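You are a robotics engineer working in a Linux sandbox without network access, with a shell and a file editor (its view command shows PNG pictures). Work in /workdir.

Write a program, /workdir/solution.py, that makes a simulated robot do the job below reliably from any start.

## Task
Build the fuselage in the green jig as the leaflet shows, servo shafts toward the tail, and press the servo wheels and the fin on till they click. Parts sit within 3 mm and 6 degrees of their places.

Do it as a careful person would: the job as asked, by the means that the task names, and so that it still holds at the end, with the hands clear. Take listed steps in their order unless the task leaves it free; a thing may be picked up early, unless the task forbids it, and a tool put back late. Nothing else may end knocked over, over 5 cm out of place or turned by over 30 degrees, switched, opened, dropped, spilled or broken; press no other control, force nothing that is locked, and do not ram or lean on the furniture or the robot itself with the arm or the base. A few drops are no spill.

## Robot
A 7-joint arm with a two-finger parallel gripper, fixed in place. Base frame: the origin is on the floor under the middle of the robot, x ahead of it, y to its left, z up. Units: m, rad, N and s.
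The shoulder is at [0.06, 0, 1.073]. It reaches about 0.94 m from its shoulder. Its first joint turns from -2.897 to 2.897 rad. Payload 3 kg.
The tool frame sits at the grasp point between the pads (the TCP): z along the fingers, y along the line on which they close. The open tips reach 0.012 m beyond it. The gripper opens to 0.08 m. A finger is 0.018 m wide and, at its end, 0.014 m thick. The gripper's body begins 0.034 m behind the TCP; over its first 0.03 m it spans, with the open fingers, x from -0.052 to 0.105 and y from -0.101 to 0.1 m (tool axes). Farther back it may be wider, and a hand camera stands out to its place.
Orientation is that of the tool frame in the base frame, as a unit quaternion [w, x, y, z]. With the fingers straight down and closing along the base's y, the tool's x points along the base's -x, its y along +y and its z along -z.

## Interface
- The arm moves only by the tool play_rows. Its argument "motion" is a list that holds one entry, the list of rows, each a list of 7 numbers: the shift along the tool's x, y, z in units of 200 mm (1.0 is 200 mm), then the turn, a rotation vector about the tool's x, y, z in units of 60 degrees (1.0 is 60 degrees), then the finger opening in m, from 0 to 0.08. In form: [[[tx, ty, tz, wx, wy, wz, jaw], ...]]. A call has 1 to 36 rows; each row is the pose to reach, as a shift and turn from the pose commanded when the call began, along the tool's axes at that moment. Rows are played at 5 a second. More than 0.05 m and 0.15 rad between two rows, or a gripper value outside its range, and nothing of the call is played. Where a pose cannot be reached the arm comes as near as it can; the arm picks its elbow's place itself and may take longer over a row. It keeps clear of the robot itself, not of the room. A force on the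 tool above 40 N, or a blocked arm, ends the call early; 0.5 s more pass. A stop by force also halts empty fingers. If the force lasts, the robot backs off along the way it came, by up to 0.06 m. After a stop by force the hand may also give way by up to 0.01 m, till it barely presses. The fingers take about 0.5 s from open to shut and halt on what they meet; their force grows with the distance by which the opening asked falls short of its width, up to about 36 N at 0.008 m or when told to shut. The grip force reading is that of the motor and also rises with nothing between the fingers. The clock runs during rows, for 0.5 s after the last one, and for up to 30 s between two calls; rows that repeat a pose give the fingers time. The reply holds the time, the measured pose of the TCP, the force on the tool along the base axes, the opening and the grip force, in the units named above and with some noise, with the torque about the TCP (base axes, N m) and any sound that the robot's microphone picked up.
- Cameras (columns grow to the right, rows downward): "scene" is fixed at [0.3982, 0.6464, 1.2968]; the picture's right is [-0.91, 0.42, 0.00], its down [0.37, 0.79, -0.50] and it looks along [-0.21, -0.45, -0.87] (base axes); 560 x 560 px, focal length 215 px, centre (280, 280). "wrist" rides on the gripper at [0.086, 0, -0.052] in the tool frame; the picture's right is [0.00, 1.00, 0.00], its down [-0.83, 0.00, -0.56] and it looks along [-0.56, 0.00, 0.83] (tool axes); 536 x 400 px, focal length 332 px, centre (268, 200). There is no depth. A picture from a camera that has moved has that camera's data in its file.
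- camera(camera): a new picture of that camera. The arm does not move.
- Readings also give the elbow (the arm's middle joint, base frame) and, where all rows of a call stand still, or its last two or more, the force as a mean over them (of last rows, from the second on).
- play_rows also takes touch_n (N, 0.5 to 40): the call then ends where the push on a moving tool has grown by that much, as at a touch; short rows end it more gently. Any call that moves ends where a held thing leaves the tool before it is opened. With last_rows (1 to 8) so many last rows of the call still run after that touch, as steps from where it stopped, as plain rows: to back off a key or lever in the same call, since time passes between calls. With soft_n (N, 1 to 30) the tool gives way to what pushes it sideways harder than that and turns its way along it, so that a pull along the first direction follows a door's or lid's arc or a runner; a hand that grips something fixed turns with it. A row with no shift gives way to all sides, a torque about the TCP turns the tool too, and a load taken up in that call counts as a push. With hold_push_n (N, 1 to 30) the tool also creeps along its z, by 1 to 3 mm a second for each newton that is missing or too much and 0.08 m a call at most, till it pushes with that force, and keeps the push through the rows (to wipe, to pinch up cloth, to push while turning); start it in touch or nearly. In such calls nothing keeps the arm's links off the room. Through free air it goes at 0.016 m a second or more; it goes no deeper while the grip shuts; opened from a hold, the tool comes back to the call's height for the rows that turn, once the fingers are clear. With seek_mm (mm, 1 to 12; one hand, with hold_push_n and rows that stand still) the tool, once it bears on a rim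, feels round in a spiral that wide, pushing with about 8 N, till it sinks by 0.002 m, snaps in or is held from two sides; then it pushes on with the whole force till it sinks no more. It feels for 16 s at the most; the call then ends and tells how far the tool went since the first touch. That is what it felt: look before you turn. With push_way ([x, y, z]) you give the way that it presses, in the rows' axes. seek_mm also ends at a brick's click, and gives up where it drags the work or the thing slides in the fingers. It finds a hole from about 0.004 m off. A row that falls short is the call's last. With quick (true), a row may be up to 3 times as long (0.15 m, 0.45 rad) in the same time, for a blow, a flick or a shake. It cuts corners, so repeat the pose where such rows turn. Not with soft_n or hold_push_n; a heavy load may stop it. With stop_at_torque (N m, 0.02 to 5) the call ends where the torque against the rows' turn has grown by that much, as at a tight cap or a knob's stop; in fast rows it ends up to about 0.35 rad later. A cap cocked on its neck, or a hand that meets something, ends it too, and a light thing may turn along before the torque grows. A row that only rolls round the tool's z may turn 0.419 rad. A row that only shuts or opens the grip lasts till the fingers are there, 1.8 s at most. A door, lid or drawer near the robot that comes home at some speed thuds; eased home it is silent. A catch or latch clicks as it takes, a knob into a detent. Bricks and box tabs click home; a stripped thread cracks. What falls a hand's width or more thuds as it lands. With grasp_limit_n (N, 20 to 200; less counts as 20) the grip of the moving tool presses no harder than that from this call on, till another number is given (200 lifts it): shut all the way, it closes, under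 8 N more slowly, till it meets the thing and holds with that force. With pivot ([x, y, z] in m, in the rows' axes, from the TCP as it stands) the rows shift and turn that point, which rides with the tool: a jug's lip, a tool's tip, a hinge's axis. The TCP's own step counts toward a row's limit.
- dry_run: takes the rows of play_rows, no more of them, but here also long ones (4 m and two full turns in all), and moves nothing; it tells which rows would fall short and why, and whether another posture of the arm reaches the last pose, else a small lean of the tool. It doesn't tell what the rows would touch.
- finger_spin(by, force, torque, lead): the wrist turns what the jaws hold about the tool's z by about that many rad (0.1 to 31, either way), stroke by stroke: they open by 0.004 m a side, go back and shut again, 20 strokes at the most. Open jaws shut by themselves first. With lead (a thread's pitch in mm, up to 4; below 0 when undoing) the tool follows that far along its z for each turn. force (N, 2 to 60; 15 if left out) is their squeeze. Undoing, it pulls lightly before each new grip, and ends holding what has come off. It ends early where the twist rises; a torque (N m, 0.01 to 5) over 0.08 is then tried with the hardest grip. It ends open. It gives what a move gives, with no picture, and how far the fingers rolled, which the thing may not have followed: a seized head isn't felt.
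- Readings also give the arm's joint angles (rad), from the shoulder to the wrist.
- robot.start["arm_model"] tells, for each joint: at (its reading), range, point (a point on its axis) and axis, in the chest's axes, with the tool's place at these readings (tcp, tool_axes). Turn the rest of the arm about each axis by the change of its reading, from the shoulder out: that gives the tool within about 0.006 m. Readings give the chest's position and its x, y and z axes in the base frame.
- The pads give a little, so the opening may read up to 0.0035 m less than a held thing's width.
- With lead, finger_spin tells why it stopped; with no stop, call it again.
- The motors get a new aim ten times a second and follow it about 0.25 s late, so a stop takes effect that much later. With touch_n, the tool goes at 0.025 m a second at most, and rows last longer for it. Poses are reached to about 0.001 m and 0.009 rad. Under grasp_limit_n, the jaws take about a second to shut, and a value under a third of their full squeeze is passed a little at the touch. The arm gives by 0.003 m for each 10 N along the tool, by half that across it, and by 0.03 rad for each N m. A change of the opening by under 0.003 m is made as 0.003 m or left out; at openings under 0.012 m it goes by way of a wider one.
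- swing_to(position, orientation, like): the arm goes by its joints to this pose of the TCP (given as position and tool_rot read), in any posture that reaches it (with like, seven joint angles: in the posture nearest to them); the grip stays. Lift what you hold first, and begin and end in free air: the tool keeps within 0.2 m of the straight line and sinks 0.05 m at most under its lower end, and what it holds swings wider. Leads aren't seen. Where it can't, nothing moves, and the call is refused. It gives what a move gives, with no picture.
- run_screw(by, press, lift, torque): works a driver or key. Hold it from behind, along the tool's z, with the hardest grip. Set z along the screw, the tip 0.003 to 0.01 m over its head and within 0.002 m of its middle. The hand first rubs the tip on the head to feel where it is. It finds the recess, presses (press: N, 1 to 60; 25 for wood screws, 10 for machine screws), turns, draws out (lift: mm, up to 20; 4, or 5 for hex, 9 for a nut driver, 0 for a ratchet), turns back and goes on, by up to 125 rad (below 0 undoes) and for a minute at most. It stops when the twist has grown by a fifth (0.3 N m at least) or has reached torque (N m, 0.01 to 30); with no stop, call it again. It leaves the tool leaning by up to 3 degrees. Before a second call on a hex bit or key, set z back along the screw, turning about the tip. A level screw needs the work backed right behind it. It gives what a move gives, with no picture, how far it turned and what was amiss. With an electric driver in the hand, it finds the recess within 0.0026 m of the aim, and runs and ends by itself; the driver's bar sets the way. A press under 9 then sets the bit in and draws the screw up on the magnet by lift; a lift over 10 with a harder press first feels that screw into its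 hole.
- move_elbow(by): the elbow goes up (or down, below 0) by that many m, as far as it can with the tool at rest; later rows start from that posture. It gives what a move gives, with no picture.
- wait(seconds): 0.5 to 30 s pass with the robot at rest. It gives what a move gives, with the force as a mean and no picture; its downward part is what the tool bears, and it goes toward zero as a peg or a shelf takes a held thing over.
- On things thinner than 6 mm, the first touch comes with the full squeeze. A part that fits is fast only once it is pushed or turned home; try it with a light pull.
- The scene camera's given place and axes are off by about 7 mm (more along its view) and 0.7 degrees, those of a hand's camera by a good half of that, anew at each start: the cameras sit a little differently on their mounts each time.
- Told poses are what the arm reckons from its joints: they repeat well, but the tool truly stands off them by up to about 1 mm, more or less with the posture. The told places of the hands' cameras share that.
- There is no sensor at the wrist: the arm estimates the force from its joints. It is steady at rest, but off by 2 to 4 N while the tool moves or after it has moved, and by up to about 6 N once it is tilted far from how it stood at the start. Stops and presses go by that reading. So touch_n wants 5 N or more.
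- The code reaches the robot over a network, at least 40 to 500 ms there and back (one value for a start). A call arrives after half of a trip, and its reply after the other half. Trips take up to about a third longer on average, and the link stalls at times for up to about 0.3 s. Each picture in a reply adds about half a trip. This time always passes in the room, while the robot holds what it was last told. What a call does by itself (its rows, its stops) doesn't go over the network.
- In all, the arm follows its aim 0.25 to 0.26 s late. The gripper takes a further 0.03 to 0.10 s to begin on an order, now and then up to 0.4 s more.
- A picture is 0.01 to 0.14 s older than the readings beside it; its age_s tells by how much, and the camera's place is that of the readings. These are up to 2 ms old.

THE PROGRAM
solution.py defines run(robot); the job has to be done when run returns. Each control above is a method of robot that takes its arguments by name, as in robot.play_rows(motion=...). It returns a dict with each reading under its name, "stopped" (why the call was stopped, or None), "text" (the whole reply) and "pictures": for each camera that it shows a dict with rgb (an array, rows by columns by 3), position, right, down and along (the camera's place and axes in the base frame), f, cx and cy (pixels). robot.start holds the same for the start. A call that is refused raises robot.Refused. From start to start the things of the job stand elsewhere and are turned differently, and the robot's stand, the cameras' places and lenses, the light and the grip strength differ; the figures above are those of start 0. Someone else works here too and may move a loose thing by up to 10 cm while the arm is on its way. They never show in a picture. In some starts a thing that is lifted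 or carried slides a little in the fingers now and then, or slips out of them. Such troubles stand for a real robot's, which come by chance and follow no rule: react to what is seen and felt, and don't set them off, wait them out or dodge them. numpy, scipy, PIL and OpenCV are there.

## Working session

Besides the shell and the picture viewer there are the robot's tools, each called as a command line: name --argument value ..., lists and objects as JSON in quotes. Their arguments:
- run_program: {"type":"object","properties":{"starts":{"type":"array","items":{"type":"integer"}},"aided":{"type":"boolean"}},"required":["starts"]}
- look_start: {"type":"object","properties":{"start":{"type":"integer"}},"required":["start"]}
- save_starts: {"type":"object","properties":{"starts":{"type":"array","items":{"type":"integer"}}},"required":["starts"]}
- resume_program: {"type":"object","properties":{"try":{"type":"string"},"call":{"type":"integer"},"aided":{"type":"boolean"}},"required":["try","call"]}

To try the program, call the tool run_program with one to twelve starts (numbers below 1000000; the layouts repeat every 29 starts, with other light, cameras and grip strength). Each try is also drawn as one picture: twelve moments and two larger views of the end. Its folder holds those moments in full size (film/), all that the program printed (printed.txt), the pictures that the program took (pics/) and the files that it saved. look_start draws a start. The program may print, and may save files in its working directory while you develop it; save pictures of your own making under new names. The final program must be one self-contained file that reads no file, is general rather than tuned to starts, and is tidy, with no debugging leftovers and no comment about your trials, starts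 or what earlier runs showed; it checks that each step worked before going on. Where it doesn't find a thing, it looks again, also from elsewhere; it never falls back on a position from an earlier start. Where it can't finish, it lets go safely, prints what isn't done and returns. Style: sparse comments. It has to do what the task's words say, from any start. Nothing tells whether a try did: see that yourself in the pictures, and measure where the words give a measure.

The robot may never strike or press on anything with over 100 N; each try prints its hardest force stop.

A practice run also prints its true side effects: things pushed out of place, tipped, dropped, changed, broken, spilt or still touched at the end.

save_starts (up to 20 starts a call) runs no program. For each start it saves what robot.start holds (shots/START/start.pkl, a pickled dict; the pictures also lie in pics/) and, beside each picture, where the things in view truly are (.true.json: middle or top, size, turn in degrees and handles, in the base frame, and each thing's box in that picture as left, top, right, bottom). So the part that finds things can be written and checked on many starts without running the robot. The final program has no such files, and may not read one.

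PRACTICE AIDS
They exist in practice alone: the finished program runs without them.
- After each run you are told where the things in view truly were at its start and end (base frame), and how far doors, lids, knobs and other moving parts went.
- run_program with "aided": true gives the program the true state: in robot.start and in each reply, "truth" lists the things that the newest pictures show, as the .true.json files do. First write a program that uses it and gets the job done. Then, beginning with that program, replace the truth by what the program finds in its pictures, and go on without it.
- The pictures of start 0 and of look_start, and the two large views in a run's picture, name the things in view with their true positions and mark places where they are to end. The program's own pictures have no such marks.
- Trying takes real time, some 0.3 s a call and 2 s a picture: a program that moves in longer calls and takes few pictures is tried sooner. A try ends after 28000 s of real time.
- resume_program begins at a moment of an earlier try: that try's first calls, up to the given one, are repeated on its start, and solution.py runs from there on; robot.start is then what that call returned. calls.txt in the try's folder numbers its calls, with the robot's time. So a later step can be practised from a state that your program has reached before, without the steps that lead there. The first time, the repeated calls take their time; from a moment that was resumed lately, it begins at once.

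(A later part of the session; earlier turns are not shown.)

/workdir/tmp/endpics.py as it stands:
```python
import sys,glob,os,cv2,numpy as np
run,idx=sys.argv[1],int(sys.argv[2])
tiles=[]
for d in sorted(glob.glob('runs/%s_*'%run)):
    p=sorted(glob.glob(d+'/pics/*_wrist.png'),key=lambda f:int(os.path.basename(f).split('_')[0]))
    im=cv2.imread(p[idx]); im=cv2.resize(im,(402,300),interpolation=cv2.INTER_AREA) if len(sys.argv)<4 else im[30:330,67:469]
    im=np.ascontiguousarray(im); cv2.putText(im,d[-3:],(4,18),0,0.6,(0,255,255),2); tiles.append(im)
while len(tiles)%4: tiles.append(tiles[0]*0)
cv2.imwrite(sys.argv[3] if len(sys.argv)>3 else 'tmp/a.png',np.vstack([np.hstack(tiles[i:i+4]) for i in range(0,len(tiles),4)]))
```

run_program --starts '[291,292,294,295,297,300,302,303,306,307,308,315]'

```text
start 291: the program ran to its end; ended at 2020 s after 1203 calls; force stops 0; side effects: none; picture: runs/045_start291/film.png
truly, at the start (base frame, m): forked former middle [0.292, 0.641, 0.781], turned 45.0 degrees; firewall middle [0.371, 0.562, 0.772], turned 45.0 degrees; low former middle [0.45, 0.483, 0.768], turned 45.0 degrees; window former middle [0.529, 0.404, 0.781], turned 45.0 degrees; nose hatch middle [0.77, 0.432, 0.754], turned -78.0 degrees; wing dowel middle [0.433, 0.182, 0.759], turned 45.0 degrees; wing dowel middle [0.461, 0.21, 0.759], turned 45.0 degrees; fuselage side middle [0.171, 0.334, 0.779], turned -45.0 degrees; fuselage side middle [0.203, 0.366, 0.779], turned -45.0 degrees; tail boom middle [0.229, 0.503, 0.771], turned 112.0 degrees; tailplane middle [0.387, 0.136, 0.754], turned 45.0 degrees; micro servo middle [0.479, 0.06, 0.759], turned -62.0 degrees; micro servo middle [0.508, 0.144, 0.756], turned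 -127.0 degrees; small battery middle [0.601, 0.155, 0.76], turned 27.0 degrees; receiver middle [0.681, 0.093, 0.765], turned -129.0 degrees; servo plate middle [0.413, 0.111, 0.757], turned -123.0 degrees
truly, at the end (base frame, m): forked former middle [0.355, 0.429, 0.782], turned -45.0 degrees; firewall middle [0.228, 0.556, 0.773], turned 135.0 degrees; low former middle [0.419, 0.365, 0.769], turned 135.0 degrees; window former middle [0.292, 0.493, 0.782], turned -45.0 degrees; nose hatch middle [0.256, 0.528, 0.809], turned -45.0 degrees; wing dowel middle [0.344, 0.441, 0.812], turned 135.0 degrees; wing dowel middle [0.303, 0.48, 0.812], turned -45.0 degrees; fuselage side middle [0.346, 0.483, 0.789], turned -45.0 degrees; fuselage side middle [0.302, 0.439, 0.789], turned -45.0 degrees; tail boom middle [0.461, 0.323, 0.79], turned -45.0 degrees; tailplane middle [0.556, 0.228, 0.793], turned -45.0 degrees; micro servo middle [0.375, 0.384, 0.802], turned -45.0 degrees; micro servo middle [0.399, 0.409, 0.802], turned -45.0 degrees; receiver middle [0.324, 0.462, 0.78], turned 135.0 degrees; servo plate middle [0.387, 0.397, 0.8], turned -45.0 degrees; servo wheel middle [0.402, 0.405, 0.819], turned -47.0 degrees
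Setback: the receiver has moved
Setback: the side slipped out of the fingers
Setback: the servo plate slipped out of the fingers
The fuselage is built.

start 292: the program ran to its end; ended at 1950 s after 1105 calls; force stops 0; side effects: none; picture: runs/045_start292/film.png
truly, at the start (base frame, m): forked former middle [0.363, 0.641, 0.781], turned 45.0 degrees; firewall middle [0.442, 0.562, 0.772], turned 45.0 degrees; low former middle [0.521, 0.483, 0.768], turned 45.0 degrees; window former middle [0.6, 0.404, 0.781], turned 45.0 degrees; nose hatch middle [0.724, 0.319, 0.754], turned 129.0 degrees; wing dowel middle [0.504, 0.181, 0.759], turned 45.0 degrees; wing dowel middle [0.532, 0.21, 0.759], turned 45.0 degrees; fuselage side middle [0.243, 0.332, 0.779], turned -45.0 degrees; fuselage side middle [0.294, 0.376, 0.777], turned -43.0 degrees; tail boom middle [0.558, 0.529, 0.754], turned -39.0 degrees; tailplane middle [0.458, 0.136, 0.754], turned 45.0 degrees; micro servo middle [0.428, 0.263, 0.756], turned 65.0 degrees; micro servo middle [0.712, 0.24, 0.756], turned 137.0 degrees; small battery middle [0.711, 0.11, 0.76], turned -52.0 degrees; receiver middle [0.833, 0.404, 0.761], turned -90.0 degrees; servo plate middle [0.501, 0.088, 0.757], turned -23.0 degrees
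truly, at the end (base frame, m): forked former middle [0.426, 0.429, 0.782], turned -45.0 degrees; firewall middle [0.299, 0.556, 0.773], turned 135.0 degrees; low former middle [0.489, 0.366, 0.769], turned -45.0 degrees; window former middle [0.362, 0.493, 0.782], turned -45.0 degrees; nose hatch middle [0.328, 0.528, 0.809], turned -45.0 degrees; wing dowel middle [0.414, 0.441, 0.812], turned 135.0 degrees; wing dowel middle [0.375, 0.481, 0.812], turned -45.0 degrees; fuselage side middle [0.372, 0.439, 0.789], turned -45.0 degrees; fuselage side middle [0.416, 0.483, 0.789], turned -45.0 degrees; tail boom middle [0.531, 0.324, 0.79], turned -45.0 degrees; tailplane middle [0.627, 0.228, 0.793], turned -45.0 degrees; micro servo middle [0.469, 0.409, 0.802], turned -45.0 degrees; micro servo middle [0.446, 0.385, 0.802], turned -44.0 degrees; receiver middle [0.395, 0.461, 0.78], turned -45.0 degrees; servo plate middle [0.458, 0.397, 0.8], turned -45.0 degrees; servo wheel middle [0.45, 0.381, 0.819], turned -39.0 degrees
The fuselage is built.

start 294: the program ran to its end; ended at 2131 s after 1164 calls; force stops 0; side effects: none; picture: runs/045_start294/film.png
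truly, at the start (base frame, m): forked former middle [0.257, 0.677, 0.781], turned 45.0 degrees; firewall middle [0.336, 0.598, 0.772], turned 45.0 degrees; low former middle [0.415, 0.518, 0.768], turned 45.0 degrees; window former middle [0.494, 0.439, 0.781], turned 45.0 degrees; nose hatch middle [0.787, 0.353, 0.754], turned -59.0 degrees; wing dowel middle [0.398, 0.217, 0.759], turned 45.0 degrees; wing dowel middle [0.426, 0.245, 0.759], turned 45.0 degrees; fuselage side middle [0.145, 0.381, 0.777], turned -45.0 degrees; fuselage side middle [0.168, 0.401, 0.779], turned -45.0 degrees; tail boom middle [0.205, 0.441, 0.772], turned -45.0 degrees; tailplane middle [0.352, 0.171, 0.754], turned 45.0 degrees; micro servo middle [0.657, 0.234, 0.76], turned 150.0 degrees; micro servo middle [0.673, 0.178, 0.76], turned -110.0 degrees; small battery middle [0.545, 0.163, 0.76], turned 128.0 degrees; receiver middle [0.644, 0.334, 0.761], turned -24.0 degrees; servo plate middle [0.345, 0.167, 0.757], turned -66.0 degrees
truly, at the end (base frame, m): forked former middle [0.32, 0.465, 0.782], turned -45.0 degrees; firewall middle [0.193, 0.592, 0.773], turned -45.0 degrees; low former middle [0.383, 0.401, 0.769], turned -45.0 degrees; window former middle [0.256, 0.528, 0.782], turned -45.0 degrees; nose hatch middle [0.221, 0.564, 0.809], turned -45.0 degrees; wing dowel middle [0.308, 0.476, 0.812], turned 135.0 degrees; wing dowel middle [0.268, 0.516, 0.812], turned -45.0 degrees; fuselage side middle [0.31, 0.518, 0.789], turned -45.0 degrees; fuselage side middle [0.266, 0.475, 0.789], turned -45.0 degrees; tail boom middle [0.425, 0.359, 0.79], turned -45.0 degrees; tailplane middle [0.521, 0.263, 0.793], turned -45.0 degrees; micro servo middle [0.339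, 0.42, 0.802], turned -45.0 degrees; micro servo middle [0.363, 0.445, 0.802], turned -45.0 degrees; small battery middle [0.225, 0.56, 0.775], turned 135.0 degrees; receiver middle [0.288, 0.496, 0.78], turned 135.0 degrees; servo plate middle [0.351, 0.432, 0.8], turned -45.0 degrees
truly, parts that move: vice jaw slides from 0 (shut) to 80 (open) mm: 0 at the start, 0 to 0 on the way, 0 at the end
Setback: the hatch has moved
The fuselage is built.

start 295: the program ran to its end; ended at 1811 s after 1090 calls; force stops 0; side effects: none; picture: runs/045_start295/film.png
truly, at the start (base frame, m): forked former middle [0.292, 0.712, 0.781], turned 45.0 degrees; firewall middle [0.371, 0.633, 0.772], turned 45.0 degrees; low former middle [0.45, 0.554, 0.768], turned 45.0 degrees; window former middle [0.53, 0.474, 0.781], turned 45.0 degrees; nose hatch middle [0.662, 0.445, 0.754], turned 61.0 degrees; wing dowel middle [0.433, 0.252, 0.759], turned 45.0 degrees; wing dowel middle [0.461, 0.28, 0.759], turned 45.0 degrees; fuselage side middle [0.187, 0.363, 0.776], turned -42.0 degrees; fuselage side middle [0.176, 0.455, 0.777], turned -33.0 degrees; tail boom middle [0.24, 0.477, 0.772], turned -45.0 degrees; tailplane middle [0.396, 0.19, 0.754], turned 45.0 degrees; micro servo middle [0.812, 0.418, 0.756], turned -144.0 degrees; micro servo middle [0.413, 0.356, 0.756], turned -41.0 degrees; small battery middle [0.782, 0.503, 0.756], turned 142.0 degrees; receiver middle [0.683, 0.273, 0.765], turned -165.0 degrees; servo plate middle [0.625, 0.2, 0.753], turned 32.0 degrees
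truly, at the end (base frame, m): forked former middle [0.355, 0.5, 0.782], turned -45.0 degrees; firewall middle [0.228, 0.627, 0.773], turned -45.0 degrees; low former middle [0.419, 0.436, 0.769], turned 135.0 degrees; window former middle [0.292, 0.564, 0.782], turned 135.0 degrees; nose hatch middle [0.256, 0.599, 0.809], turned -45.0 degrees; wing dowel middle [0.343, 0.512, 0.812], turned 135.0 degrees; wing dowel middle [0.303, 0.552, 0.812], turned -45.0 degrees; fuselage side middle [0.345, 0.554, 0.789], turned -45.0 degrees; fuselage side middle [0.302, 0.51, 0.789], turned -45.0 degrees; tail boom middle [0.461, 0.394, 0.79], turned -45.0 degrees; tailplane middle [0.556, 0.299, 0.793], turned -46.0 degrees; micro servo middle [0.375, 0.456, 0.802], turned -44.0 degrees; micro servo middle [0.398, 0.48, 0.802], turned -44.0 degrees; small battery middle [0.26, 0.596, 0.775], turned -44.0 degrees; receiver middle [0.324, 0.532, 0.78], turned 135.0 degrees; servo plate middle [0.387, 0.468, 0.8], turned -45.0 degrees
The fuselage is built.

start 297: the program ran to its end; ended at 1296 s after 730 calls; force stops 3, the hardest at 40 N; side effects: none; picture: runs/045_start297/film.png
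truly, at the start (base frame, m): forked former middle [0.292, 0.641, 0.781], turned 45.0 degrees; firewall middle [0.371, 0.562, 0.772], turned 45.0 degrees; low former middle [0.45, 0.483, 0.768], turned 45.0 degrees; window former middle [0.53, 0.404, 0.781], turned 45.0 degrees; nose hatch middle [0.624, 0.341, 0.754], turned -45.0 degrees; wing dowel middle [0.433, 0.181, 0.759], turned 45.0 degrees; wing dowel middle [0.461, 0.21, 0.759], turned 45.0 degrees; fuselage side middle [0.171, 0.334, 0.779], turned -45.0 degrees; fuselage side middle [0.203, 0.366, 0.779], turned -45.0 degrees; tail boom middle [0.225, 0.502, 0.77], turned -60.0 degrees; tailplane middle [0.388, 0.106, 0.754], turned 43.0 degrees; micro servo middle [0.502, 0.137, 0.756], turned -129.0 degrees; micro servo middle [0.469, -0.012, 0.756], turned -103.0 degrees; small battery middle [0.653, 0.06, 0.76], turned -159.0 degrees; receiver middle [0.819, 0.383, 0.761], turned -40.0 degrees; servo plate middle [0.569, 0.221, 0.757], turned 129.0 degrees
truly, at the end (base frame, m): forked former middle [0.356, 0.429, 0.782], turned -45.0 degrees; firewall middle [0.228, 0.556, 0.773], turned 135.0 degrees; low former middle [0.42, 0.366, 0.769], turned 135.0 degrees; window former middle [0.292, 0.493, 0.782], turned -45.0 degrees; nose hatch middle [0.624, 0.341, 0.754], turned -45.0 degrees; wing dowel middle [0.433, 0.181, 0.759], turned 45.0 degrees; wing dowel middle [0.461, 0.21, 0.759], turned 45.0 degrees; fuselage side middle [0.302, 0.439, 0.789], turned -45.0 degrees; fuselage side middle [0.346, 0.483, 0.789], turned -45.0 degrees; tail boom middle [0.698, 0.355, 0.754], turned 135.0 degrees; tailplane middle [0.388, 0.106, 0.754], turned 43.0 degrees; micro servo middle [0.502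, 0.137, 0.756], turned -129.0 degrees; micro servo middle [0.469, -0.012, 0.756], turned -103.0 degrees; receiver middle [0.324, 0.461, 0.78], turned 134.0 degrees; servo plate middle [0.571, 0.22, 0.757], turned 131.0 degrees; servo wheel middle [0.578, 0.091, 0.748], turned -67.0 degrees
Setback: the grip on the servo plate failed
Setback: the servo plate slipped out of the fingers
Setback: the servo plate slipped out of the fingers
Setback: the servo plate slipped out of the fingers
Setback: the servo plate slipped out of the fingers
Setback: the servo plate slipped out of the fingers
Setback: the servo plate slipped out of the fingers
Setback: the servo plate slipped out of the fingers
Setback: the servo plate slipped out of the fingers
Setback: the servo plate slipped out of the fingers
Not done: boom, servo plate, servo, servo, servo wheel, servo wheel, dowel, dowel, hatch, tailplane, fin

start 300: the program ran to its end; ended at 2353 s after 1408 calls; force stops 0; side effects: none; picture: runs/045_start300/film.png
truly, at the start (base frame, m): forked former middle [0.71, 0.297, 0.781], turned 0.0 degrees; firewall middle [0.71, 0.185, 0.772], turned 0.0 degrees; low former middle [0.71, 0.073, 0.768], turned 0.0 degrees; window former middle [0.71, -0.039, 0.781], turned 0.0 degrees; nose hatch middle [0.764, -0.141, 0.754], turned -174.0 degrees; wing dowel middle [0.485, -0.128, 0.759], turned 0.0 degrees; wing dowel middle [0.525, -0.128, 0.759], turned 0.0 degrees; fuselage side middle [0.374, 0.165, 0.773], turned -90.0 degrees; fuselage side middle [0.452, 0.165, 0.779], turned -90.0 degrees; tail boom middle [0.574, 0.262, 0.771], turned -114.0 degrees; tailplane middle [0.41, -0.109, 0.754], turned 3.0 degrees; micro servo middle [0.4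, -0.326, 0.746], turned -71.0 degrees; micro servo middle [0.392, -0.24, 0.756], turned 18.0 degrees; small battery middle [0.565, -0.328, 0.76], turned -91.0 degrees; receiver middle [0.821, -0.281, 0.761], turned 76.0 degrees; servo plate middle [0.648, -0.341, 0.755], turned -119.0 degrees
truly, at the end (base frame, m): forked former middle [0.605, 0.102, 0.782], turned 90.0 degrees; firewall middle [0.605, 0.282, 0.773], turned -90.0 degrees; low former middle [0.605, 0.012, 0.769], turned 90.0 degrees; window former middle [0.605, 0.192, 0.782], turned -90.0 degrees; nose hatch middle [0.605, 0.242, 0.809], turned -90.0 degrees; wing dowel middle [0.606, 0.119, 0.812], turned -90.0 degrees; wing dowel middle [0.607, 0.175, 0.812], turned -90.0 degrees; fuselage side middle [0.636, 0.147, 0.789], turned -90.0 degrees; fuselage side middle [0.574, 0.147, 0.789], turned -90.0 degrees; tail boom middle [0.605, -0.048, 0.79], turned -90.0 degrees; tailplane middle [0.604, -0.183, 0.793], turned -90.0 degrees; micro servo middle [0.589, 0.057, 0.802], turned -90.0 degrees; micro servo middle [0.623, 0.057, 0.802], turned -90.0 degrees; receiver middle [0.606, 0.147, 0.78], turned -91.0 degrees; servo plate middle [0.606, 0.057, 0.8], turned 90.0 degrees; servo wheel middle [0.623, 0.052, 0.819], turned -89.0 degrees
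Setback: the servo plate slipped out of the fingers
Setback: the servo wheel has moved
Setback: the dowel does not go in
Setback: the dowel met something on its way
Setback: the dowel met something on its way
Setback: the dowel met something on its way
The fuselage is built.

start 302: the program ran to its end; ended at 2093 s after 1073 calls; force stops 0; side effects: none; picture: runs/045_start302/film.png
truly, at the start (base frame, m): forked former middle [0.327, 0.606, 0.781], turned 45.0 degrees; firewall middle [0.406, 0.527, 0.772], turned 45.0 degrees; low former middle [0.486, 0.448, 0.768], turned 45.0 degrees; window former middle [0.565, 0.369, 0.781], turned 45.0 degrees; nose hatch middle [0.739, 0.363, 0.754], turned -19.0 degrees; wing dowel middle [0.468, 0.146, 0.759], turned 45.0 degrees; wing dowel middle [0.497, 0.175, 0.759], turned 45.0 degrees; fuselage side middle [0.192, 0.283, 0.776], turned -49.0 degrees; fuselage side middle [0.238, 0.33, 0.779], turned -45.0 degrees; tail boom middle [0.276, 0.371, 0.772], turned -45.0 degrees; tailplane middle [0.394, 0.101, 0.754], turned 42.0 degrees; micro servo middle [0.485, 0.0, 0.756], turned 19.0 degrees; micro servo middle [0.755, 0.081, 0.76], turned -132.0 degrees; small battery middle [0.652, 0.056, 0.76], turned -48.0 degrees; receiver middle [0.653, 0.333, 0.761], turned 150.0 degrees; servo plate middle [0.71, 0.128, 0.755], turned 50.0 degrees
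truly, at the end (base frame, m): forked former middle [0.39, 0.394, 0.782], turned 135.0 degrees; firewall middle [0.263, 0.521, 0.773], turned 135.0 degrees; low former middle [0.454, 0.33, 0.769], turned 135.0 degrees; window former middle [0.327, 0.457, 0.782], turned -45.0 degrees; nose hatch middle [0.291, 0.493, 0.809], turned -45.0 degrees; wing dowel middle [0.379, 0.406, 0.812], turned 135.0 degrees; wing dowel middle [0.338, 0.445, 0.812], turned -45.0 degrees; fuselage side middle [0.337, 0.404, 0.789], turned -45.0 degrees; fuselage side middle [0.38, 0.448, 0.789], turned -45.0 degrees; tail boom middle [0.496, 0.289, 0.79], turned -45.0 degrees; tailplane middle [0.592, 0.194, 0.793], turned -45.0 degrees; micro servo middle [0.433, 0.373, 0.802], turned -45.0 degrees; micro servo middle [0.409, 0.349, 0.802], turned -45.0 degrees; receiver middle [0.359, 0.426, 0.78], turned 135.0 degrees; servo plate middle [0.422, 0.362, 0.801], turned 135.0 degrees; servo wheel middle [0.413, 0.345, 0.819], turned -52.0 degrees
The fuselage is built.

start 303: the program ran to its end; ended at 1923 s after 1079 calls; force stops 0; side effects: none; picture: runs/045_start303/film.png
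truly, at the start (base frame, m): forked former middle [0.66, 0.297, 0.781], turned 0.0 degrees; firewall middle [0.66, 0.185, 0.772], turned 0.0 degrees; low former middle [0.66, 0.073, 0.768], turned 0.0 degrees; window former middle [0.66, -0.039, 0.781], turned 0.0 degrees; nose hatch middle [0.734, -0.188, 0.754], turned -59.0 degrees; wing dowel middle [0.435, -0.128, 0.759], turned 0.0 degrees; wing dowel middle [0.474, -0.128, 0.759], turned 0.0 degrees; fuselage side middle [0.357, 0.165, 0.779], turned -90.0 degrees; fuselage side middle [0.395, 0.164, 0.779], turned -95.0 degrees; tail boom middle [0.524, 0.26, 0.771], turned 75.0 degrees; tailplane middle [0.365, -0.111, 0.754], turned 1.0 degrees; micro servo middle [0.352, -0.263, 0.756], turned 30.0 degrees; micro servo middle [0.436, -0.213, 0.756], turned 171.0 degrees; small battery middle [0.699, -0.039, 0.756], turned 71.0 degrees; receiver middle [0.457, -0.399, 0.761], turned -108.0 degrees; servo plate middle [0.584, -0.26, 0.745], turned 4.0 degrees
truly, at the end (base frame, m): forked former middle [0.555, 0.101, 0.782], turned -90.0 degrees; firewall middle [0.555, 0.282, 0.773], turned -90.0 degrees; low former middle [0.555, 0.012, 0.769], turned 90.0 degrees; window former middle [0.555, 0.192, 0.782], turned -90.0 degrees; nose hatch middle [0.555, 0.242, 0.809], turned -90.0 degrees; wing dowel middle [0.555, 0.119, 0.812], turned 90.0 degrees; wing dowel middle [0.555, 0.175, 0.812], turned -90.0 degrees; fuselage side middle [0.586, 0.147, 0.789], turned -90.0 degrees; fuselage side middle [0.524, 0.147, 0.789], turned -90.0 degrees; tail boom middle [0.555, -0.048, 0.79], turned -90.0 degrees; tailplane middle [0.555, -0.184, 0.793], turned -90.0 degrees; micro servo middle [0.537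, 0.057, 0.802], turned -90.0 degrees; micro servo middle [0.571, 0.057, 0.802], turned -90.0 degrees; receiver middle [0.555, 0.146, 0.78], turned 90.0 degrees; servo plate middle [0.555, 0.057, 0.8], turned 90.0 degrees; servo wheel middle [0.571, 0.051, 0.819], turned -114.0 degrees
The fuselage is built.

start 306: the program ran to its end; ended at 2560 s after 1303 calls; force stops 0; side effects: none; picture: runs/045_start306/film.png
truly, at the start (base frame, m): forked former middle [0.292, 0.783, 0.781], turned 45.0 degrees; firewall middle [0.371, 0.704, 0.772], turned 45.0 degrees; low former middle [0.45, 0.625, 0.768], turned 45.0 degrees; window former middle [0.529, 0.545, 0.781], turned 45.0 degrees; nose hatch middle [0.624, 0.462, 0.754], turned 123.0 degrees; wing dowel middle [0.433, 0.323, 0.759], turned 45.0 degrees; wing dowel middle [0.461, 0.351, 0.759], turned 45.0 degrees; fuselage side middle [0.157, 0.462, 0.776], turned -43.0 degrees; fuselage side middle [0.203, 0.507, 0.779], turned -45.0 degrees; tail boom middle [0.203, 0.676, 0.769], turned 100.0 degrees; tailplane middle [0.383, 0.246, 0.754], turned 45.0 degrees; micro servo middle [0.631, 0.367, 0.746], turned 45.0 degrees; micro servo middle [0.469, 0.135, 0.756], turned -36.0 degrees; small battery middle [0.344, 0.395, 0.756], turned 45.0 degrees; receiver middle [0.798, 0.316, 0.764], turned -78.0 degrees; servo plate middle [0.694, 0.265, 0.752], turned 168.0 degrees
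truly, at the end (base frame, m): forked former middle [0.355, 0.571, 0.782], turned 135.0 degrees; firewall middle [0.228, 0.698, 0.773], turned -45.0 degrees; low former middle [0.419, 0.507, 0.769], turned -45.0 degrees; window former middle [0.292, 0.634, 0.782], turned -45.0 degrees; nose hatch middle [0.257, 0.67, 0.809], turned -45.0 degrees; wing dowel middle [0.343, 0.583, 0.812], turned 135.0 degrees; wing dowel middle [0.303, 0.622, 0.812], turned 135.0 degrees; fuselage side middle [0.346, 0.625, 0.789], turned -45.0 degrees; fuselage side middle [0.302, 0.581, 0.789], turned -45.0 degrees; tail boom middle [0.461, 0.465, 0.79], turned -45.0 degrees; tailplane middle [0.556, 0.369, 0.793], turned -45.0 degrees; micro servo middle [0.375, 0.527, 0.802], turned -45.0 degrees; micro servo middle [0.399, 0.551, 0.802], turned -45.0 degrees; small battery middle [0.26, 0.666, 0.775], turned -45.0 degrees; receiver middle [0.323, 0.602, 0.78], turned 134.0 degrees; servo plate middle [0.387, 0.539, 0.8], turned 135.0 degrees
truly, parts that move: vice jaw slides from 0 (shut) to 80 (open) mm: 0 at the start, 0 to 0 on the way, 0 at the end; vice handle turns from 0 (shut) to 7200 (open) degrees: 0 at the start, 0 to 0 on the way, 0 at the end
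Setback: the receiver was not found
The fuselage is built.

start 307: the program ran to its end; ended at 2685 s after 1492 calls; force stops 0; side effects: none; picture: runs/045_start307/film.png
truly, at the start (base frame, m): forked former middle [0.571, -0.292, 0.781], turned -45.0 degrees; firewall middle [0.492, -0.371, 0.772], turned -45.0 degrees; low former middle [0.412, -0.45, 0.768], turned -45.0 degrees; window former middle [0.333, -0.53, 0.781], turned -45.0 degrees; nose hatch middle [0.202, -0.823, 0.754], turned -115.0 degrees; wing dowel middle [0.111, -0.433, 0.759], turned -45.0 degrees; wing dowel middle [0.139, -0.461, 0.759], turned -45.0 degrees; fuselage side middle [0.251, -0.162, 0.777], turned -135.0 degrees; fuselage side middle [0.278, -0.196, 0.777], turned -135.0 degrees; tail boom middle [0.373, -0.225, 0.764], turned 26.0 degrees; tailplane middle [0.065, -0.387, 0.754], turned -45.0 degrees; micro servo middle [0.029, -0.494, 0.746], turned -68.0 degrees; micro servo middle [0.016, -0.644, 0.76], turned -26.0 degrees; small battery middle [0.068, -0.545, 0.759], turned 43.0 degrees; receiver middle [-0.044, -0.465, 0.748], turned 50.0 degrees; servo plate middle [0.107, -0.623, 0.749], turned 106.0 degrees
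truly, at the end (base frame, m): forked former middle [0.359, -0.355, 0.782], turned 45.0 degrees; firewall middle [0.486, -0.228, 0.773], turned -135.0 degrees; low former middle [0.295, -0.419, 0.769], turned 45.0 degrees; window former middle [0.422, -0.292, 0.782], turned -135.0 degrees; nose hatch middle [0.458, -0.256, 0.809], turned -135.0 degrees; wing dowel middle [0.371, -0.343, 0.812], turned 45.0 degrees; wing dowel middle [0.411, -0.304, 0.812], turned -135.0 degrees; fuselage side middle [0.369, -0.301, 0.789], turned -135.0 degrees; fuselage side middle [0.413, -0.345, 0.789], turned -135.0 degrees; tail boom middle [0.252, -0.462, 0.79], turned -135.0 degrees; tailplane middle [0.157, -0.557, 0.793], turned -134.0 degrees; micro servo middle [0.314, -0.374, 0.802], turned -135.0 degrees; micro servo middle [0.339, -0.398, 0.802], turned -135.0 degrees; receiver middle [0.39, -0.323, 0.78], turned 46.0 degrees; servo plate middle [0.327, -0.386, 0.8], turned 45.0 degrees; servo wheel middle [0.311, -0.378, 0.819], turned -134.0 degrees
Setback: the low former slipped out of the fingers
Setback: the arm cannot get there
Setback: the boom slipped out of the fingers
Setback: the servo plate slipped out of the fingers
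Setback: the hatch slipped out of the fingers
The fuselage is built.

start 308: the program ran to its end; ended at 1994 s after 1099 calls; force stops 0; side effects: none; picture: runs/045_start308/film.png
truly, at the start (base frame, m): forked former middle [0.61, 0.347, 0.781], turned 0.0 degrees; firewall middle [0.61, 0.235, 0.772], turned 0.0 degrees; low former middle [0.61, 0.123, 0.768], turned 0.0 degrees; window former middle [0.61, 0.011, 0.781], turned 0.0 degrees; nose hatch middle [0.616, -0.131, 0.754], turned -125.0 degrees; wing dowel middle [0.385, -0.078, 0.759], turned 0.0 degrees; wing dowel middle [0.425, -0.078, 0.759], turned 0.0 degrees; fuselage side middle [0.307, 0.215, 0.779], turned -90.0 degrees; fuselage side middle [0.352, 0.215, 0.779], turned -90.0 degrees; tail boom middle [0.407, 0.217, 0.772], turned -90.0 degrees; tailplane middle [0.314, -0.091, 0.754], turned 0.0 degrees; micro servo middle [0.41, -0.354, 0.746], turned 38.0 degrees; micro servo middle [0.535, -0.346, 0.756], turned 156.0 degrees; small battery middle [0.693, 0.084, 0.756], turned 105.0 degrees; receiver middle [0.409, -0.166, 0.761], turned 47.0 degrees; servo plate middle [0.741, -0.24, 0.741], turned 110.0 degrees
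truly, at the end (base frame, m): forked former middle [0.505, 0.152, 0.782], turned -90.0 degrees; firewall middle [0.505, 0.332, 0.773], turned 90.0 degrees; low former middle [0.505, 0.062, 0.769], turned 90.0 degrees; window former middle [0.505, 0.242, 0.782], turned -90.0 degrees; nose hatch middle [0.505, 0.292, 0.809], turned -90.0 degrees; wing dowel middle [0.506, 0.169, 0.812], turned 90.0 degrees; wing dowel middle [0.505, 0.225, 0.812], turned -90.0 degrees; fuselage side middle [0.474, 0.197, 0.789], turned -90.0 degrees; fuselage side middle [0.536, 0.197, 0.789], turned -90.0 degrees; tail boom middle [0.505, 0.003, 0.79], turned -90.0 degrees; tailplane middle [0.505, -0.132, 0.793], turned -90.0 degrees; micro servo middle [0.487, 0.106, 0.802], turned -90.0 degrees; micro servo middle [0.521, 0.106, 0.802], turned -90.0 degrees; small battery middle [0.506, 0.287, 0.775], turned -90.0 degrees; receiver middle [0.505, 0.196, 0.78], turned 90.0 degrees; servo plate middle [0.505, 0.107, 0.8], turned -90.0 degrees
The fuselage is built.

start 315: the program ran to its end; ended at 2273 s after 1104 calls; force stops 0; side effects: none; picture: runs/045_start315/film.png
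truly, at the start (base frame, m): forked former middle [0.221, 0.783, 0.781], turned 45.0 degrees; firewall middle [0.301, 0.704, 0.772], turned 45.0 degrees; low former middle [0.38, 0.624, 0.768], turned 45.0 degrees; window former middle [0.459, 0.545, 0.781], turned 45.0 degrees; nose hatch middle [0.728, 0.572, 0.754], turned -3.0 degrees; wing dowel middle [0.362, 0.323, 0.759], turned 45.0 degrees; wing dowel middle [0.391, 0.351, 0.759], turned 45.0 degrees; fuselage side middle [0.1, 0.475, 0.779], turned -45.0 degrees; fuselage side middle [0.132, 0.507, 0.779], turned -45.0 degrees; tail boom middle [0.284, 0.529, 0.773], turned -47.0 degrees; tailplane middle [0.295, 0.278, 0.754], turned 44.0 degrees; micro servo middle [0.465, 0.062, 0.756], turned -146.0 degrees; micro servo middle [0.457, 0.115, 0.756], turned 149.0 degrees; small battery middle [0.529, 0.277, 0.76], turned 133.0 degrees; receiver middle [0.642, 0.222, 0.761], turned -122.0 degrees; servo plate middle [0.426, 0.189, 0.752], turned 58.0 degrees
truly, at the end (base frame, m): forked former middle [0.284, 0.571, 0.782], turned 135.0 degrees; firewall middle [0.157, 0.698, 0.773], turned -45.0 degrees; low former middle [0.348, 0.507, 0.769], turned 135.0 degrees; window former middle [0.221, 0.634, 0.782], turned 135.0 degrees; nose hatch middle [0.186, 0.669, 0.809], turned -45.0 degrees; wing dowel middle [0.273, 0.583, 0.812], turned -45.0 degrees; wing dowel middle [0.233, 0.622, 0.812], turned 135.0 degrees; fuselage side middle [0.231, 0.58, 0.789], turned -45.0 degrees; fuselage side middle [0.275, 0.624, 0.789], turned -45.0 degrees; tail boom middle [0.391, 0.464, 0.79], turned -45.0 degrees; tailplane middle [0.486, 0.369, 0.793], turned -45.0 degrees; micro servo middle [0.328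, 0.551, 0.802], turned -44.0 degrees; micro servo middle [0.304, 0.527, 0.802], turned -44.0 degrees; small battery middle [0.19, 0.666, 0.775], turned 135.0 degrees; receiver middle [0.254, 0.603, 0.78], turned 135.0 degrees; servo plate middle [0.316, 0.538, 0.801], turned 136.0 degrees
truly, parts that move: vice jaw slides from 0 (shut) to 80 (open) mm: 0 at the start, 0 to 0 on the way, 0 at the end; vice handle turns from 0 (shut) to 7200 (open) degrees: 0 at the start, 0 to 0 on the way, 0 at the end
The fuselage is built.
```

```bash
cd /workdir; cat tmp/ends.py; head -c 400 tmp/e38.txt; python3 tmp/endpics.py 045 -4 tmp/a.png; python3 tmp/endpics.py 045 -2 tmp/b.png; ls runs/045_start297 runs/045_start297/film
```

```text
exec(open('/workdir/dev.py').read())
G={0:(45,0,35),1:(135,0,40),2:(0,0,32.5),3:(90,0,42),4:(180,0,42),5:(270,0,29),6:(135,31,49),7:(135,-31,49),8:(330,0,49.5),9:(225,0,60.5),10:(225,17,62),11:(225,-17,62),12:(230.5,17,78.5),13:(230.5,-17,78.5),14:(107,0,72),15:(163,0,72),16:(39.3,0,69.5),17:(465,0,53),18:(469,0,96)}
for line in open(sys.argv[1]):
    s,rest=line.split(' ',1); Jt=true_jig(things(int(s)%29)); out=[]; worst=0; wy=0
    for item in rest.split(';'):
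        k,x,y,z,yaw=map(int,item.split()); p=apply(inv(Jt),(x,y,z))
        k=min((k,k+1) if k in(6,10,12,14) else (k,),key=lambda k:np.linalg.norm(p-G[k]))
        e=p-G[k]; period=360 if k in (6,7,8,10,11,16,17,18) else 30 if k in (12,13) else 180
        dy=(yaw-heading(Jt)+period/2)%period-period/2; wy=max(wy,abs(dy))
        worst=max(worst,np.linalg.norm(e))
        if np.linalg.norm(e)>1.5: out.append('%d:%s'%(k,e.round(1)))
    print(s,'worst %.1f mm, %.0f deg'%(worst,wy),*out)
220 4 359 -355 782 -135;2 486 -228 773 45;5 295 -418 769 45;3 423 -291 782 -135;16 458 -256 809 -135;14 371 -343 812 45;14 410 -303 812 -135;6 368 -301 789 -135;6 413 -345 789 -135;8 254 -460 790 -135;17 158 -556 793 -135;10 314 -373 802 -135;10 338 -398 802 -135;1 390 -324 780 -135;9 327 -386 801 45;12 311 -377 819 -133
221 4 505 152 782 -90;2 505 332 773 90;5 505 62 769 -90;3 505 242 782 -90;16 runs/045_start297:
calls.txt
film
film.png
pics
printed.txt
solution.py

runs/045_start297/film:
00_0s.png
01_37s.png
02_83s.png
03_149s.png
04_219s.png
05_300s.png
06_416s.png
07_524s.png
08_737s.png
09_1016s.png
10_1129s.png
11_1296s.png
```

View /workdir/tmp/a.png

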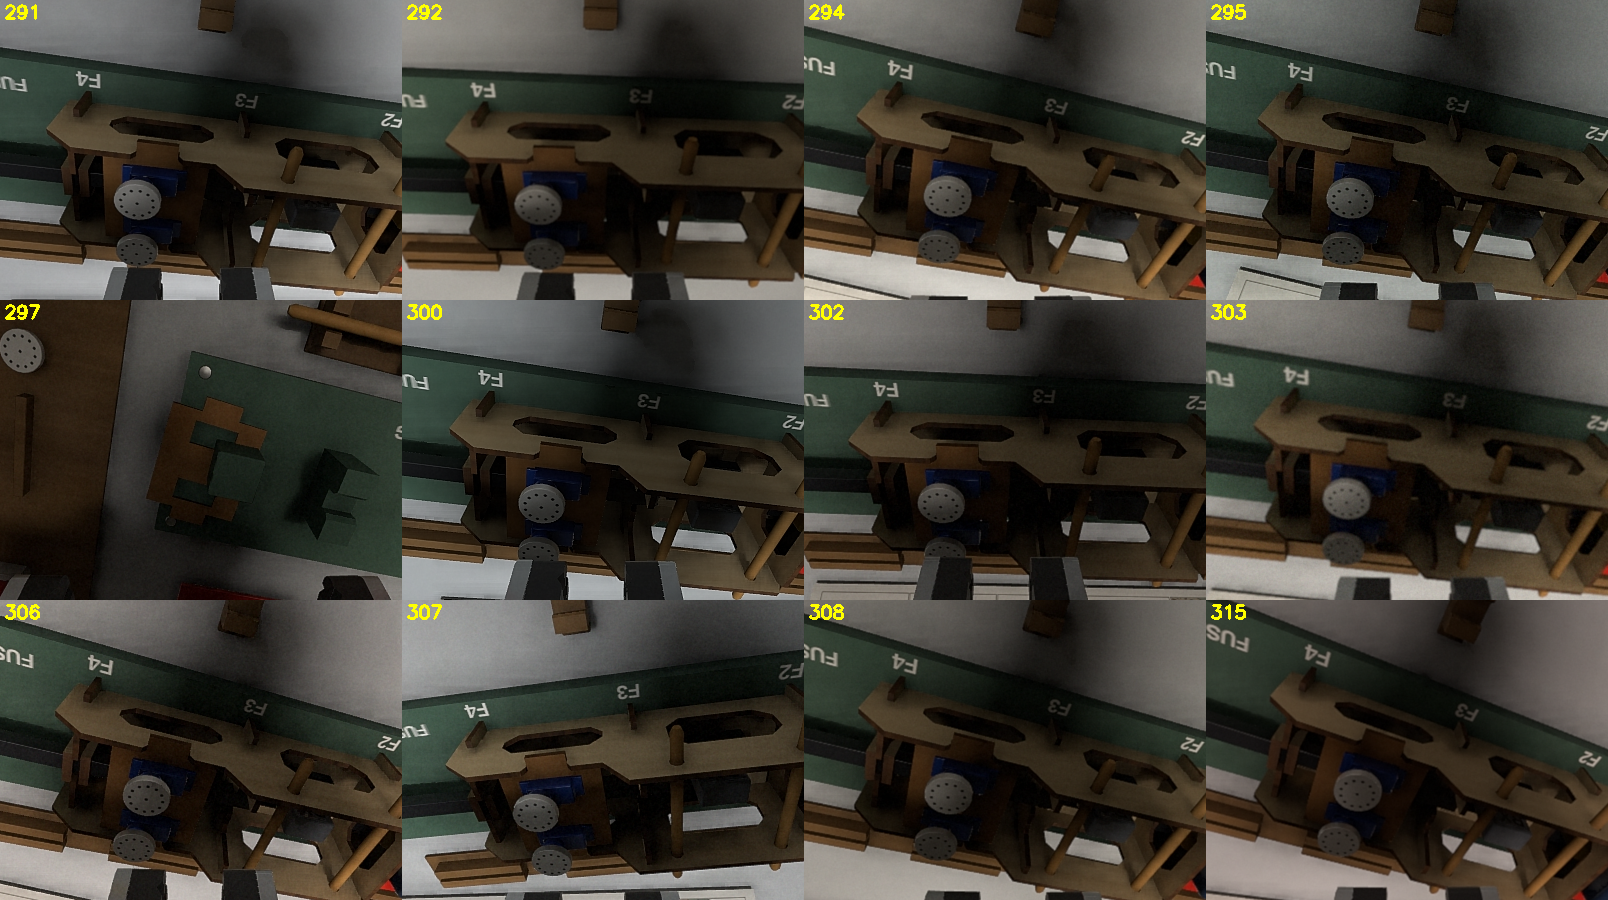

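```bash
cd /workdir; ls; cmp solution.py final_045.py && echo same; wc -l solution.py
```

```text
__pycache__
ba.py
build.py
dev.py
ed.py
fin.py
final_032.py
final_038.py
final_042.py
final_045.py
hist.py
lay
lg.sh
lib0.py
meas.py
mont.py
pfit.py
pics
runs
shots
show.py
sim.py
sm.py
solution.py
src
src_015
src_020
src_028
src_029
src_031
src_032
src_033
src_034
src_035
src_036
src_037
src_037b
src_038
src_042
src_045
start0
tmp
top.py
tr.py
same
2743 solution.py
```

View /workdir/tmp/b.png

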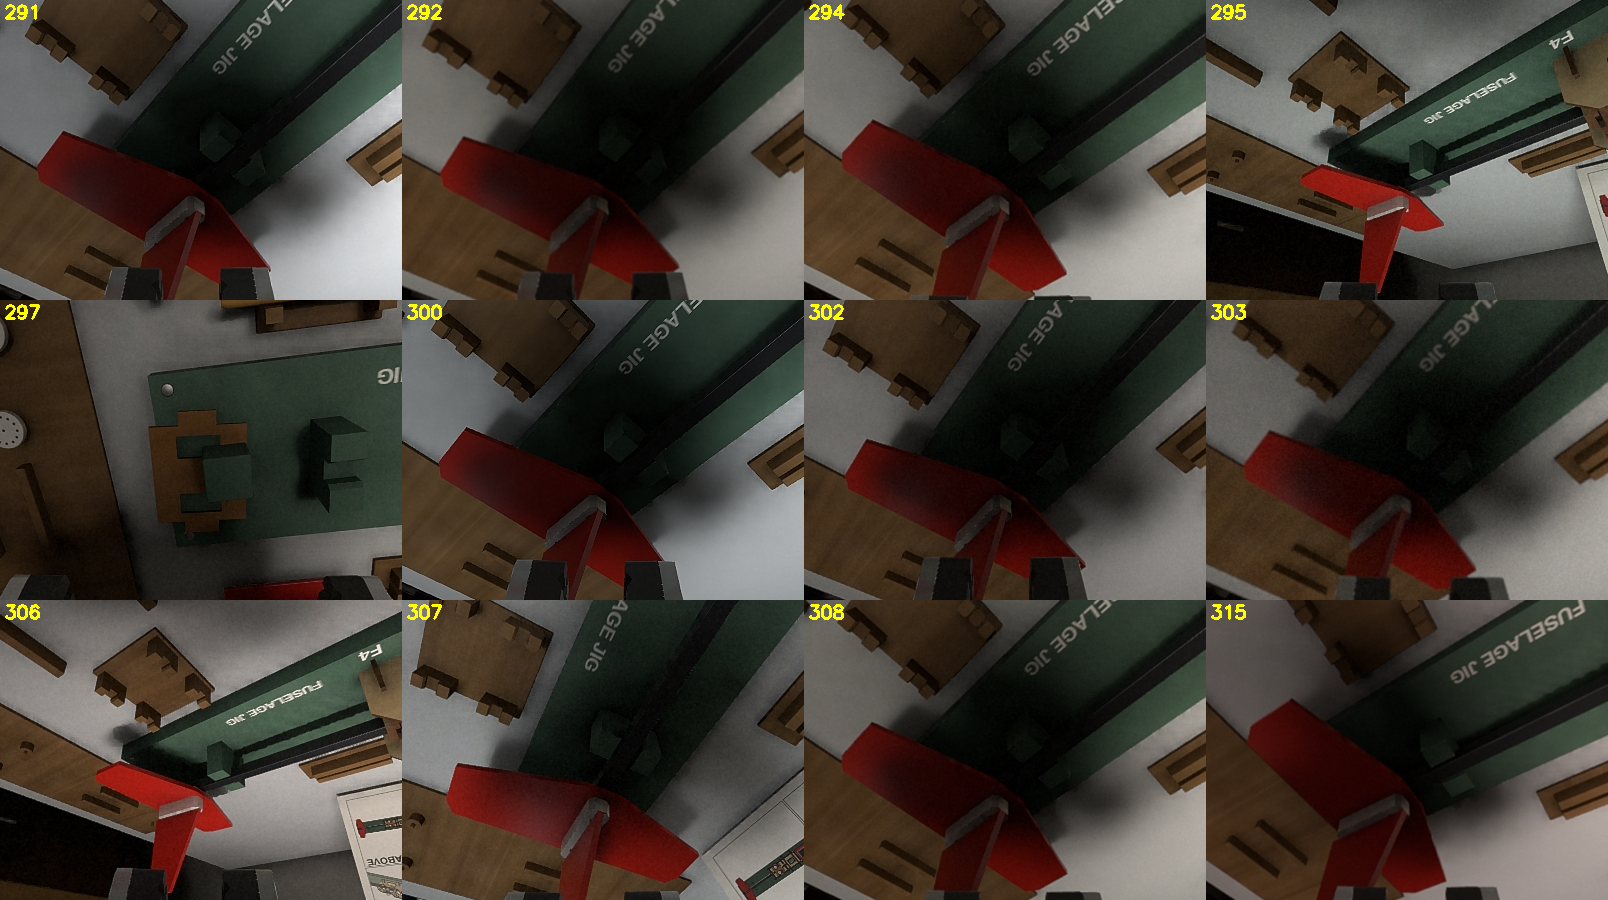

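```bash
cd /workdir; cat tmp/ends.py | head -60; ls runs | tail -5; ls runs/*045* | head -30
```

```text
exec(open('/workdir/dev.py').read())
G={0:(45,0,35),1:(135,0,40),2:(0,0,32.5),3:(90,0,42),4:(180,0,42),5:(270,0,29),6:(135,31,49),7:(135,-31,49),8:(330,0,49.5),9:(225,0,60.5),10:(225,17,62),11:(225,-17,62),12:(230.5,17,78.5),13:(230.5,-17,78.5),14:(107,0,72),15:(163,0,72),16:(39.3,0,69.5),17:(465,0,53),18:(469,0,96)}
for line in open(sys.argv[1]):
    s,rest=line.split(' ',1); Jt=true_jig(things(int(s)%29)); out=[]; worst=0; wy=0
    for item in rest.split(';'):
        k,x,y,z,yaw=map(int,item.split()); p=apply(inv(Jt),(x,y,z))
        k=min((k,k+1) if k in(6,10,12,14) else (k,),key=lambda k:np.linalg.norm(p-G[k]))
        e=p-G[k]; period=360 if k in (6,7,8,10,11,16,17,18) else 30 if k in (12,13) else 180
        dy=(yaw-heading(Jt)+period/2)%period-period/2; wy=max(wy,abs(dy))
        worst=max(worst,np.linalg.norm(e))
        if np.linalg.norm(e)>1.5: out.append('%d:%s'%(k,e.round(1)))
    print(s,'worst %.1f mm, %.0f deg'%(worst,wy),*out)
045_start303
045_start306
045_start307
045_start308
045_start315
runs/045_start291:
calls.txt
film
film.png
pics
printed.txt
solution.py

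runs/045_start292:
calls.txt
film
film.png
pics
printed.txt
solution.py

runs/045_start294:
calls.txt
film
film.png
pics
printed.txt
solution.py

runs/045_start295:
calls.txt
film
film.png
pics
printed.txt
```

```bash
cd /workdir; grep -n "def \|^class " src/i_build.py src/h_plan.py; grep -n "draw_out\|wedged\|freeing\|ways_out" src/*.py
```

```text
src/i_build.py:11:def in_hand(part, tool, grasped, clues, others):
src/i_build.py:15:    def sighting(T, sink=0.25, pitch=3 if pivots else 0.4):
src/i_build.py:19:    def slides(pitches):
src/i_build.py:41:class Fitting:
src/i_build.py:44:    def __init__(self, bench, way):
src/i_build.py:54:    def offsets(self):
src/i_build.py:59:    def short_of(self, distance):
src/i_build.py:64:    def missing(self):
src/i_build.py:67:    def line_up(self):
src/i_build.py:79:    def push(self, distance, force=9, pace=1.2):
src/i_build.py:86:    def bear_down(self, force, **options):
src/i_build.py:93:    def lower(self):
src/i_build.py:104:    def press(self):
src/i_build.py:122:    def set_slant(self):
src/i_build.py:140:    def enter(self, before, after, changes=(0,)):
src/i_build.py:158:    def thread(self):
src/i_build.py:165:    def withdraw(self, distance):
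src/i_build.py:172:class Handler(Bench):
src/i_build.py:175:    def feel_down(self, goal, beyond, way=-EZ):
src/i_build.py:179:    def grasp(self, part, hold, views):
src/i_build.py:227:    def sight(self, bases=(), play=0.5):
src/i_build.py:244:    def seat(self, plan):
src/i_build.py:259:    def centre(self):
src/i_build.py:268:    def release(self, opening):
src/i_build.py:275:    def set_down(self, plan):
src/i_build.py:287:    def let_go(self):
src/i_build.py:305:    def upright_tool(self, position, yaws):
src/i_build.py:310:    def thumb(self, part):
src/i_build.py:325:    def square(self):
src/i_build.py:348:    def even_dowels(self):
src/i_build.py:366:class Builder(Handler):
src/i_build.py:369:    def remeasure(self, part, views):
src/i_build.py:384:    def check(self, part):
src/i_build.py:393:    def nudge(self, part, views):
src/i_build.py:402:    def carry(self, part, plan, views):
src/i_build.py:421:    def unthread(self):
src/i_build.py:428:    def draw_out(self, way, wedged):
src/i_build.py:443:    def drag(self, part, plan):
src/i_build.py:459:    def move_aside(self, part):
src/i_build.py:464:    def make_room(self, part, views):
src/i_build.py:478:    def in_the_way(self, part):
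src/i_build.py:492:    def shut_in(self, part):
src/i_build.py:499:    def advance(self, part):
src/i_build.py:533:    def attempt(self, step, *arguments):
src/i_build.py:545:    def place(self, part):
src/i_build.py:554:    def review(self):
src/i_build.py:565:    def build(self):
src/i_build.py:584:def run(robot):
src/h_plan.py:15:def upward(tool):
src/h_plan.py:20:def grounded(part, attitude):
src/h_plan.py:25:def slants(part, face):
src/h_plan.py:27:    def height(T):
src/h_plan.py:37:def tightness(room, part, poses, tools, widths, leaving=False):
src/h_plan.py:68:def on_bare_table(part, T, grips, leaving=False):
src/h_plan.py:74:def taking(part):
src/h_plan.py:81:def laying(part, grips):
src/h_plan.py:88:def bites(part, tools):
src/h_plan.py:106:def sideways(tools, distances):
src/h_plan.py:112:class Planner:
src/h_plan.py:115:    def __init__(self, bench, part, *ignored, built=0):
src/h_plan.py:122:    def roof(self):
src/h_plan.py:125:    def covered(self):
src/h_plan.py:131:    def wedged(self):
src/h_plan.py:135:    def ways_out(self):
src/h_plan.py:141:        def sunk(points):
src/h_plan.py:151:    def freeing(self, holds):
src/h_plan.py:164:    def rate(self, poses, grips, twin=np.eye(4), room=None, leaving=False):
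src/h_plan.py:177:    def holds(self, grips, axis=EZ, skew=0, twins=None):
src/h_plan.py:195:    def chance_grips(self, count=500):
src/h_plan.py:212:    def pinches(self, rounds=6):
src/h_plan.py:222:    def all_holds(self):
src/h_plan.py:236:    def best(self, holds, targets, onward=0.0):
src/h_plan.py:245:    def final_costs(self, room=None):
src/h_plan.py:257:    def direct(self):
src/h_plan.py:261:    def free_stands(self):
src/h_plan.py:269:    def outlook(self):
src/h_plan.py:282:    def onward(self, poses, ahead, most=16):
src/h_plan.py:293:    def spots(self, lying, tools, awkward=None):
src/h_plan.py:317:    def parking(self, holds):
src/h_plan.py:337:    def staging(self):
src/h_plan.py:340:    def dragging(self, count=5000):
src/h_plan.py:361:        def awkward(poses):
src/h_plan.py:378:def varied(grips, costs, most):
src/h_plan.py:131:    def wedged(self):
src/h_plan.py:135:    def ways_out(self):
src/h_plan.py:137:        if not (self.covered() or self.wedged()):
src/h_plan.py:151:    def freeing(self, holds):
src/h_plan.py:153:        if not self.ways_out:
src/h_plan.py:159:            ways = (way for way in self.ways_out
src/h_plan.py:193:        return self.freeing(found)
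src/i_build.py:405:        wedged = Planner(self, part).wedged()
src/i_build.py:411:            self.draw_out(plan.hold.way, wedged)
src/i_build.py:428:    def draw_out(self, way, wedged):
src/i_build.py:429:        """Draws the held part sideways; a wedged one with a steady pull, for as long as it follows."""
src/i_build.py:433:        if not wedged:
```

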